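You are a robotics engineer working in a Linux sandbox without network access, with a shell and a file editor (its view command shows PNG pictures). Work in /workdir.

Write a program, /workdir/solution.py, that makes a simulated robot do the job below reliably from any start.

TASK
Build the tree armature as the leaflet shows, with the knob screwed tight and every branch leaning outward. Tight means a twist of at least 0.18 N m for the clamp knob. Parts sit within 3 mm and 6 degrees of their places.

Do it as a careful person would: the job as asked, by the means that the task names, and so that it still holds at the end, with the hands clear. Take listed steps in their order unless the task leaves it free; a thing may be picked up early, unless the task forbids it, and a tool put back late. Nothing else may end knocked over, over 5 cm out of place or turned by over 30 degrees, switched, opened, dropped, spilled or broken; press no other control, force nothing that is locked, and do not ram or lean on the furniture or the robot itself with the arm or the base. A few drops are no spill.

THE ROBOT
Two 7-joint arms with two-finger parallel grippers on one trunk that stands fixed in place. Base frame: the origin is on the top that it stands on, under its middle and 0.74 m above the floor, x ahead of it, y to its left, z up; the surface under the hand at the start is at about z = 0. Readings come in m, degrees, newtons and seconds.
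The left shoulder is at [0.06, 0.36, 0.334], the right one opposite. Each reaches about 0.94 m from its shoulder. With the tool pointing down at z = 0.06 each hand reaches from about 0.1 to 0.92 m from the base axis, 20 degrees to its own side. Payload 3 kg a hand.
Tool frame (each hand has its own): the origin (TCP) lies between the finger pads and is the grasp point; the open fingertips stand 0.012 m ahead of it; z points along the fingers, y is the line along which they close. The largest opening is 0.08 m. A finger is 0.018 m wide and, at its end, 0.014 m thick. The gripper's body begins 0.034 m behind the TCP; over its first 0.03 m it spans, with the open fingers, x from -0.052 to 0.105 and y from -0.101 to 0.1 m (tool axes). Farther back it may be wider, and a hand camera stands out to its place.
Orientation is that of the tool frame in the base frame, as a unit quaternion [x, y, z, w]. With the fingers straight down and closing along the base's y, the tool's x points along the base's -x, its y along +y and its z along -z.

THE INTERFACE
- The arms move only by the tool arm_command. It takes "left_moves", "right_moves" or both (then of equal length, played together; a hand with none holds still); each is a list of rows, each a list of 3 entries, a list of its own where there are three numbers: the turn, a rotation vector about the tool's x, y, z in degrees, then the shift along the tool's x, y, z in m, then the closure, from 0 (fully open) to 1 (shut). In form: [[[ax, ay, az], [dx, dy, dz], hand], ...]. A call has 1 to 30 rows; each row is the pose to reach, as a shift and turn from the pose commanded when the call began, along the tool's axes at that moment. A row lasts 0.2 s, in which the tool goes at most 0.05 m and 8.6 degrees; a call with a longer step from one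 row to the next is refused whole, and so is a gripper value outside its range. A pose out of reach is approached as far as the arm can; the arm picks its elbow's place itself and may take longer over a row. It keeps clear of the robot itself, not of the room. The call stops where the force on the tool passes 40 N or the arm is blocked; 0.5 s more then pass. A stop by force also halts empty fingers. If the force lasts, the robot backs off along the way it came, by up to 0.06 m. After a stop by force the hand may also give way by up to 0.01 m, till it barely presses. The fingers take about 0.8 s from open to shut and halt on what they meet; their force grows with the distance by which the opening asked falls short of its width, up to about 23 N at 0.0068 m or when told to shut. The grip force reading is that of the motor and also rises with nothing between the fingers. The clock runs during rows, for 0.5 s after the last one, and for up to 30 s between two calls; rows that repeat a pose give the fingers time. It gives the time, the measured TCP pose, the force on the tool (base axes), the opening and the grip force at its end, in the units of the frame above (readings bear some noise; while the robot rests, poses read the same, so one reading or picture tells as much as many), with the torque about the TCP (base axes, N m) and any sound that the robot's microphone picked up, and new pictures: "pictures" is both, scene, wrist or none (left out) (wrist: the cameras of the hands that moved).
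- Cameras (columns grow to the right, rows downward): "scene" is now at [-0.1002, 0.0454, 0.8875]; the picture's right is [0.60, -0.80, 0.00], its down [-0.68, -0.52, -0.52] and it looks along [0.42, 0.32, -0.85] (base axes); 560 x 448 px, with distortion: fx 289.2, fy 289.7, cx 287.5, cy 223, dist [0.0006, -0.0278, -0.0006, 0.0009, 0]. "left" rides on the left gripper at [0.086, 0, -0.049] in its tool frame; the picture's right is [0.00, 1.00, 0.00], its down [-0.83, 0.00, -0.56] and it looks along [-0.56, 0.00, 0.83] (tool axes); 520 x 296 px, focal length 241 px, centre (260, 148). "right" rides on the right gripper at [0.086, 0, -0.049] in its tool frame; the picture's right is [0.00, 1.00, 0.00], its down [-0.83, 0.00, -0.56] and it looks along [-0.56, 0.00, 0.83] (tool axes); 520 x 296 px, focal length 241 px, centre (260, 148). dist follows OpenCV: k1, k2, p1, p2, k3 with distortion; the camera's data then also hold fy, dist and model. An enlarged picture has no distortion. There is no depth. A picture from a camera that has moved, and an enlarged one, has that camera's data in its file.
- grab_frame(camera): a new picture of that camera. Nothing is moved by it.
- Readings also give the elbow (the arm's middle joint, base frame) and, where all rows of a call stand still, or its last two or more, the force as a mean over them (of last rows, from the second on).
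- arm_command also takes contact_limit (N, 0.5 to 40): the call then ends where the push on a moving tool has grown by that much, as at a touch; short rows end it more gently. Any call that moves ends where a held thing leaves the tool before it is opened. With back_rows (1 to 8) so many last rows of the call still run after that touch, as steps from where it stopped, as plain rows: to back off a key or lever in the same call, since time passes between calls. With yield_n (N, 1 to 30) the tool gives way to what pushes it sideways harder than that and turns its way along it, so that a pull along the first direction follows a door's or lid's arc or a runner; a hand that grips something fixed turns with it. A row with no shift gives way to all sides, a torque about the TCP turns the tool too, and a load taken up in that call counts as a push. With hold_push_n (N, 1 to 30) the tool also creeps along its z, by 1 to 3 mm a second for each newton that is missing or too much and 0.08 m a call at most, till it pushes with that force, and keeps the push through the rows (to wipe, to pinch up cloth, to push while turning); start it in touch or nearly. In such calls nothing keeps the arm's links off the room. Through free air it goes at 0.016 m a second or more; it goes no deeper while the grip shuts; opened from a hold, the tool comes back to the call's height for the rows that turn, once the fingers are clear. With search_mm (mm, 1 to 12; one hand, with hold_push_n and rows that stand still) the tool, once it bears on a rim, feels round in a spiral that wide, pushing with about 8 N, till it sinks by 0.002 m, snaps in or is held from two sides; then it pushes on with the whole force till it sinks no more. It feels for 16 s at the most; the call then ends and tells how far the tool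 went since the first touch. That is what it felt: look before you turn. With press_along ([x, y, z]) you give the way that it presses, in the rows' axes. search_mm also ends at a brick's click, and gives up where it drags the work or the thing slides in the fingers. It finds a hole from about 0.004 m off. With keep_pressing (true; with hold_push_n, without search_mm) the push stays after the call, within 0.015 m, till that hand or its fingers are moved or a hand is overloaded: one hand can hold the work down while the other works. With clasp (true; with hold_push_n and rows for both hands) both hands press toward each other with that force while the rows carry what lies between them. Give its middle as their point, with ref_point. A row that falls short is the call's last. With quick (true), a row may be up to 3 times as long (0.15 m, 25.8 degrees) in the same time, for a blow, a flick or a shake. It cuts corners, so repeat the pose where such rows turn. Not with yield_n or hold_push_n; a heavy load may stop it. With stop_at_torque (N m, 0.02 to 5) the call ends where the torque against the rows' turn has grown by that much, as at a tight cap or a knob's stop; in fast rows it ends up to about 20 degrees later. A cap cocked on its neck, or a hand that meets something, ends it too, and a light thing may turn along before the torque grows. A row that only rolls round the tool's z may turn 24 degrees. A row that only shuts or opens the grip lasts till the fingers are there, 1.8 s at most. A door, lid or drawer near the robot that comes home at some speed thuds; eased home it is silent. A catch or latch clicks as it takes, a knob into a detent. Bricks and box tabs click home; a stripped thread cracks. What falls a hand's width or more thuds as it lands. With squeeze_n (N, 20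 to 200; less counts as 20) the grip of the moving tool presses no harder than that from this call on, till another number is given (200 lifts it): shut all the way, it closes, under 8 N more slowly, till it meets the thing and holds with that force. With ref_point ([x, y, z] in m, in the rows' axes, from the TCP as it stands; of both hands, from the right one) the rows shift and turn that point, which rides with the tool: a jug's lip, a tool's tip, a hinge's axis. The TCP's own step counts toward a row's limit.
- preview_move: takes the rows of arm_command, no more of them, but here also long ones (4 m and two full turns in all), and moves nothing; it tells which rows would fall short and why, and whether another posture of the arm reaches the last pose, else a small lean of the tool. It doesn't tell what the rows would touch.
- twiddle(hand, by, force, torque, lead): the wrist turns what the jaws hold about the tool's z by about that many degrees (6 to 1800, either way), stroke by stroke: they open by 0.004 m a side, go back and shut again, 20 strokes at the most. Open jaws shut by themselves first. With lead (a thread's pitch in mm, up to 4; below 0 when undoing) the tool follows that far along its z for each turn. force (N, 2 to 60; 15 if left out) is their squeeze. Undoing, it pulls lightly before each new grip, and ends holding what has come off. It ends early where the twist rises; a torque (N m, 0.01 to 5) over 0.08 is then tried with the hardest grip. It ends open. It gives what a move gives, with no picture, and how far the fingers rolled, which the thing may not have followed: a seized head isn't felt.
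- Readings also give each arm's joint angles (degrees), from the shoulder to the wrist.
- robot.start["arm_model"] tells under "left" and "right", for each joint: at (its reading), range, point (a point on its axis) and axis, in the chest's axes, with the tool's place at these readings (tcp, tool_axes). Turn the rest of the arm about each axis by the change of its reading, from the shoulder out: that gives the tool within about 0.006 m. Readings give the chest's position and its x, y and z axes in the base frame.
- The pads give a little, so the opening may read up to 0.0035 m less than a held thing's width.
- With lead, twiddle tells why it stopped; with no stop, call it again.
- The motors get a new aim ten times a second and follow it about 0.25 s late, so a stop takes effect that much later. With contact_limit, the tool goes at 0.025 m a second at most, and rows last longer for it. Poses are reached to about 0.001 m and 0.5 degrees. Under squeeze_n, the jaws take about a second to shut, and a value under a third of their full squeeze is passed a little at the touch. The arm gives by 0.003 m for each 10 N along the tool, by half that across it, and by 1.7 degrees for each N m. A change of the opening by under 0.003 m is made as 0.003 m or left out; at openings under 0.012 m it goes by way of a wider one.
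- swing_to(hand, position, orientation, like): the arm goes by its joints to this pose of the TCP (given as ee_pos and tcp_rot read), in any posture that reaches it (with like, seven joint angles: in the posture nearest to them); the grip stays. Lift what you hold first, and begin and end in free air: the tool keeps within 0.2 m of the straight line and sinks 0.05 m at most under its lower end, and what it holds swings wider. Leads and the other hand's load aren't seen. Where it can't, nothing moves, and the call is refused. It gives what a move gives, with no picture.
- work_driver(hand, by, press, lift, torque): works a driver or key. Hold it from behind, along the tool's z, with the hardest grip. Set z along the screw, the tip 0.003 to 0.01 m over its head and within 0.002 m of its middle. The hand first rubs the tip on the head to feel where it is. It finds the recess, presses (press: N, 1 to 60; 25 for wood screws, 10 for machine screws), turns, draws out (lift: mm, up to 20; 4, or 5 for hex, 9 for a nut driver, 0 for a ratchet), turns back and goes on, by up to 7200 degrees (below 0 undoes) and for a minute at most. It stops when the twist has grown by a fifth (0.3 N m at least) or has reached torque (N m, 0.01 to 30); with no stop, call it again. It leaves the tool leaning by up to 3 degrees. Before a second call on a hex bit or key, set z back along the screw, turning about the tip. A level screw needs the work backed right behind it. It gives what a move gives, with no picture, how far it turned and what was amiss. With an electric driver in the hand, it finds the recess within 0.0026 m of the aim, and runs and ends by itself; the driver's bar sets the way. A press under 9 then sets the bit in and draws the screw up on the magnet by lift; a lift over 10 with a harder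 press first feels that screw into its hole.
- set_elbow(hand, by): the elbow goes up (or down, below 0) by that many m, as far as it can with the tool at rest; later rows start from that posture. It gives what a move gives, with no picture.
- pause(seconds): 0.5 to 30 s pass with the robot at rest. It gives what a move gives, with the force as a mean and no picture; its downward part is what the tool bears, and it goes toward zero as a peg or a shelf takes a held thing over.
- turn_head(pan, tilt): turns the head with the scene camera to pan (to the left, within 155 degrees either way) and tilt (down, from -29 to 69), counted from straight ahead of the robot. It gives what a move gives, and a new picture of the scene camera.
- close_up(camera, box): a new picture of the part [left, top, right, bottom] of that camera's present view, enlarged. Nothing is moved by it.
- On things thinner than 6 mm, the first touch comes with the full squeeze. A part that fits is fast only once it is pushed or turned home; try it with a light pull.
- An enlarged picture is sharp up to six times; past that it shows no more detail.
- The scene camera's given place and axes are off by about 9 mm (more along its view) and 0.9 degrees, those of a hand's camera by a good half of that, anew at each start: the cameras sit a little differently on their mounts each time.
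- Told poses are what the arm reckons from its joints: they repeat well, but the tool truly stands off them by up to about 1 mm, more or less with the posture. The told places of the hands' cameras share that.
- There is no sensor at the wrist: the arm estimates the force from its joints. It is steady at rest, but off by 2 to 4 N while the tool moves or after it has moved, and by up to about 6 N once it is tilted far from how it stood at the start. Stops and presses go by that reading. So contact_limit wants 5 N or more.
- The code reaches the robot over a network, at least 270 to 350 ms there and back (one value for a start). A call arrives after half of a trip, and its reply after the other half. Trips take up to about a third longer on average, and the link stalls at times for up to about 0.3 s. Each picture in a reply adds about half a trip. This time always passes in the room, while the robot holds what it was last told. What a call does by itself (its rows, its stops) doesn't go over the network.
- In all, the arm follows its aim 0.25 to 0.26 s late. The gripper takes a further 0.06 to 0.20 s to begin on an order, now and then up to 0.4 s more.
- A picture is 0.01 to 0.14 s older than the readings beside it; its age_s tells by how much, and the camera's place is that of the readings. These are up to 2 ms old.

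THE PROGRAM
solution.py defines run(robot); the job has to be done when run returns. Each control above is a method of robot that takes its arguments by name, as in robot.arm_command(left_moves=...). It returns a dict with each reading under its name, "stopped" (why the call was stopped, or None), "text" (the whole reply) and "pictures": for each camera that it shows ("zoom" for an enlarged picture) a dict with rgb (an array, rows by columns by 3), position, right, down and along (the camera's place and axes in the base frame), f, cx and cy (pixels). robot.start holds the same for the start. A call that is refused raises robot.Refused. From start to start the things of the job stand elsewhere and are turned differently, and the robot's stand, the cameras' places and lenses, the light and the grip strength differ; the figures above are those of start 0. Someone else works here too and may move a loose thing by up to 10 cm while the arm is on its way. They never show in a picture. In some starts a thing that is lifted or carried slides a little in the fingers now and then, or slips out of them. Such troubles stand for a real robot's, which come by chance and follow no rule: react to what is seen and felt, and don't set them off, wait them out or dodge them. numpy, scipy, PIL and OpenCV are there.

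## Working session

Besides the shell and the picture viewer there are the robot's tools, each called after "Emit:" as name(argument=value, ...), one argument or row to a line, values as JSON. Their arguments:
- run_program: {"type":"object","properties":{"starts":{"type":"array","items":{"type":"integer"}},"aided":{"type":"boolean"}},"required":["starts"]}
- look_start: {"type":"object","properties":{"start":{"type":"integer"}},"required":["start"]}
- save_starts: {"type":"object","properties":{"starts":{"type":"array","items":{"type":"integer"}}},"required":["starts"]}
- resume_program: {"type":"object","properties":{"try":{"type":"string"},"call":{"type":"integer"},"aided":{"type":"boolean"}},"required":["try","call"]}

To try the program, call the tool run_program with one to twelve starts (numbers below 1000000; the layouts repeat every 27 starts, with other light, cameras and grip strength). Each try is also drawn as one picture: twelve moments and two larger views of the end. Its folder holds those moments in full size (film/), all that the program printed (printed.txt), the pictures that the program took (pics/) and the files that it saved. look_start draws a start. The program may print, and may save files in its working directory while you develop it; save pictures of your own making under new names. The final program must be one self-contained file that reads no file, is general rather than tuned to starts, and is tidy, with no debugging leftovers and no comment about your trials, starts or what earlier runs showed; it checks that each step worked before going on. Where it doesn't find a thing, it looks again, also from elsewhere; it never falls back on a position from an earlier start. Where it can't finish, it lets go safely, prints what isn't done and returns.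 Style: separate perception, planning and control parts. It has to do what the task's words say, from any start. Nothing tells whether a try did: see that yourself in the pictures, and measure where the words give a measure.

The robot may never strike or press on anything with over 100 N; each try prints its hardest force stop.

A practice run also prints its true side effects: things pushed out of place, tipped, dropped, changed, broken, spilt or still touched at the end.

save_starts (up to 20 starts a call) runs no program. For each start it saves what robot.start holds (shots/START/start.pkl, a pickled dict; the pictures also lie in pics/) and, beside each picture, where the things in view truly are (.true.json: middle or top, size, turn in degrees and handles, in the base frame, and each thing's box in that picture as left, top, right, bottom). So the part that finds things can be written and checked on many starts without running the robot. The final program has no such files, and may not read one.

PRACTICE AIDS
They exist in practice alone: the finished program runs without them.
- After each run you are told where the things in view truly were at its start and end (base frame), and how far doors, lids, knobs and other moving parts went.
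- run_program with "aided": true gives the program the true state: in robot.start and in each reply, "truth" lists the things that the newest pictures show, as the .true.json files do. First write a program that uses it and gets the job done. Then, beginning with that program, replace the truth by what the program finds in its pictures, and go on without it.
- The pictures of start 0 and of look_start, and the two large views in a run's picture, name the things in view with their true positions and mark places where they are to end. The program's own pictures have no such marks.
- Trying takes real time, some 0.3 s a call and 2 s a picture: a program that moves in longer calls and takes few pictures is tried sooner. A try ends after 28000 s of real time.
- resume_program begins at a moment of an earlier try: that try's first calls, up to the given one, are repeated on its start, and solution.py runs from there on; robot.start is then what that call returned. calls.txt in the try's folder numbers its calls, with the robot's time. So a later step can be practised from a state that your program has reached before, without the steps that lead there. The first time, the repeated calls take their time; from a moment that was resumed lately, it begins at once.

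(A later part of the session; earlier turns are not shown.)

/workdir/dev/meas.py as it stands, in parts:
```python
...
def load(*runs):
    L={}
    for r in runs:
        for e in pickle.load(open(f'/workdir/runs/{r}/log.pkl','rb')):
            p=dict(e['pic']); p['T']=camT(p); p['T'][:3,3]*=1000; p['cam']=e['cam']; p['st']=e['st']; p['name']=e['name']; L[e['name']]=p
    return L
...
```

View /workdir/tmp/s50.png

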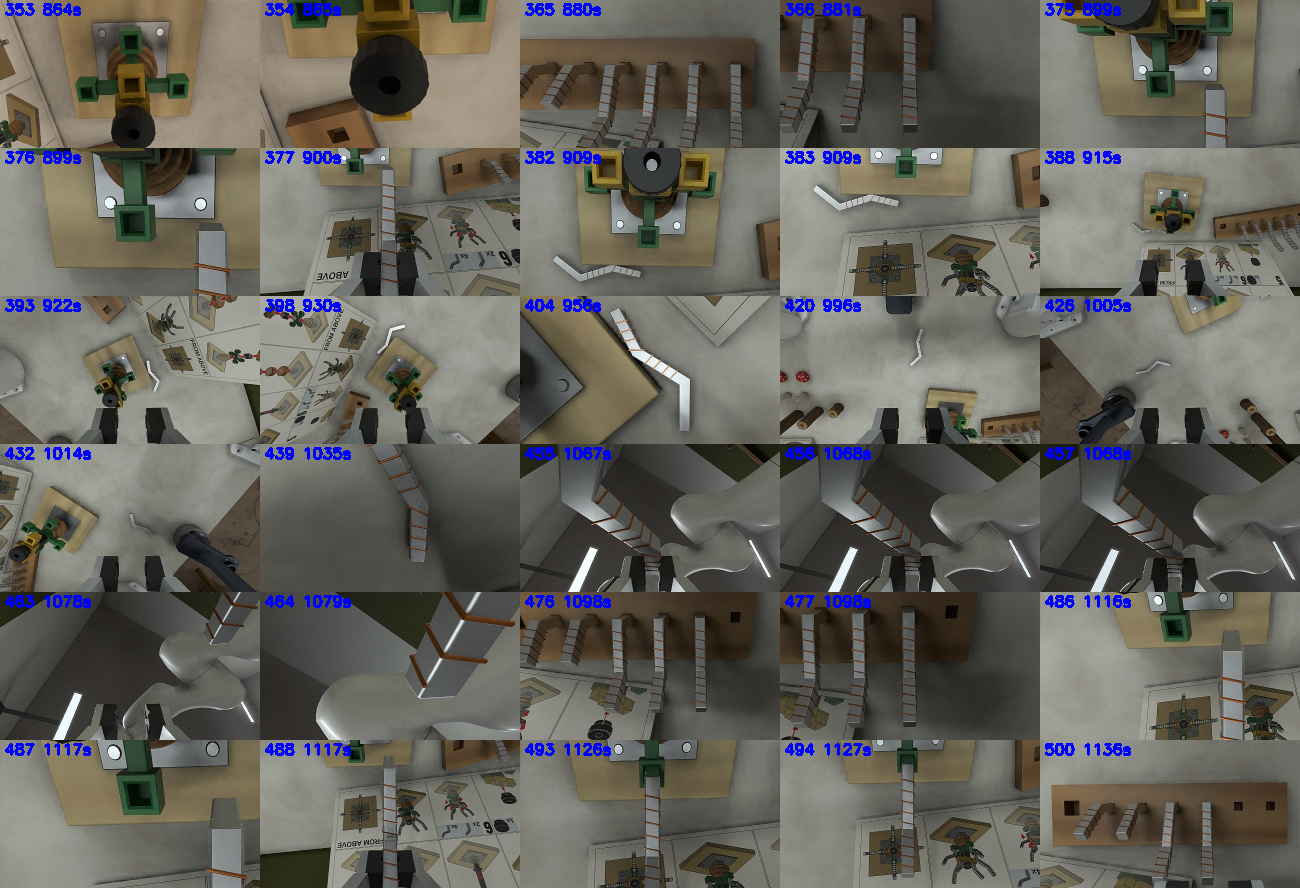

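```bash
cd /workdir; python - <<'E'
import glob,json
for s in [26,41,42,43,44,45,46,47,48,49,50,51]:
    d=f'/workdir/runs/032_start{s}'; L=[l.split() for l in open(d+'/calls.txt') if l[0].isdigit()]
    cl=[(int(l[0]),float(l[1])) for l in L if l[3]=='close_up']; js=sorted(glob.glob(d+'/pics/*zoom*.json'))
    f=[json.load(open(j)) for j in js]; key=[k for k in f[0] if k in('f','focal','focal_px','fx')][0]; f0=f[0][key]
    ns={n for n,_ in cl}
    wide=[round(t) for (n,t),x in zip(cl,f) if abs(x[key]-f0)<0.03*f0 and n-1 not in ns and n+1 not in ns and x['position'][2]>0.3]
    print(s,len(L),wide[7:])
E
```

```text
26 457 []
41 454 []
42 555 [111, 118, 126, 183, 190, 198, 251, 259, 266, 994, 1002, 1012]
43 462 []
44 430 []
45 430 []
46 447 []
47 534 [279, 289, 296, 486, 496, 504, 542, 549, 559]
48 471 []
49 479 []
50 603 [458, 466, 476, 915, 922, 930, 996, 1005, 1014]
51 480 [115, 126, 133]
```

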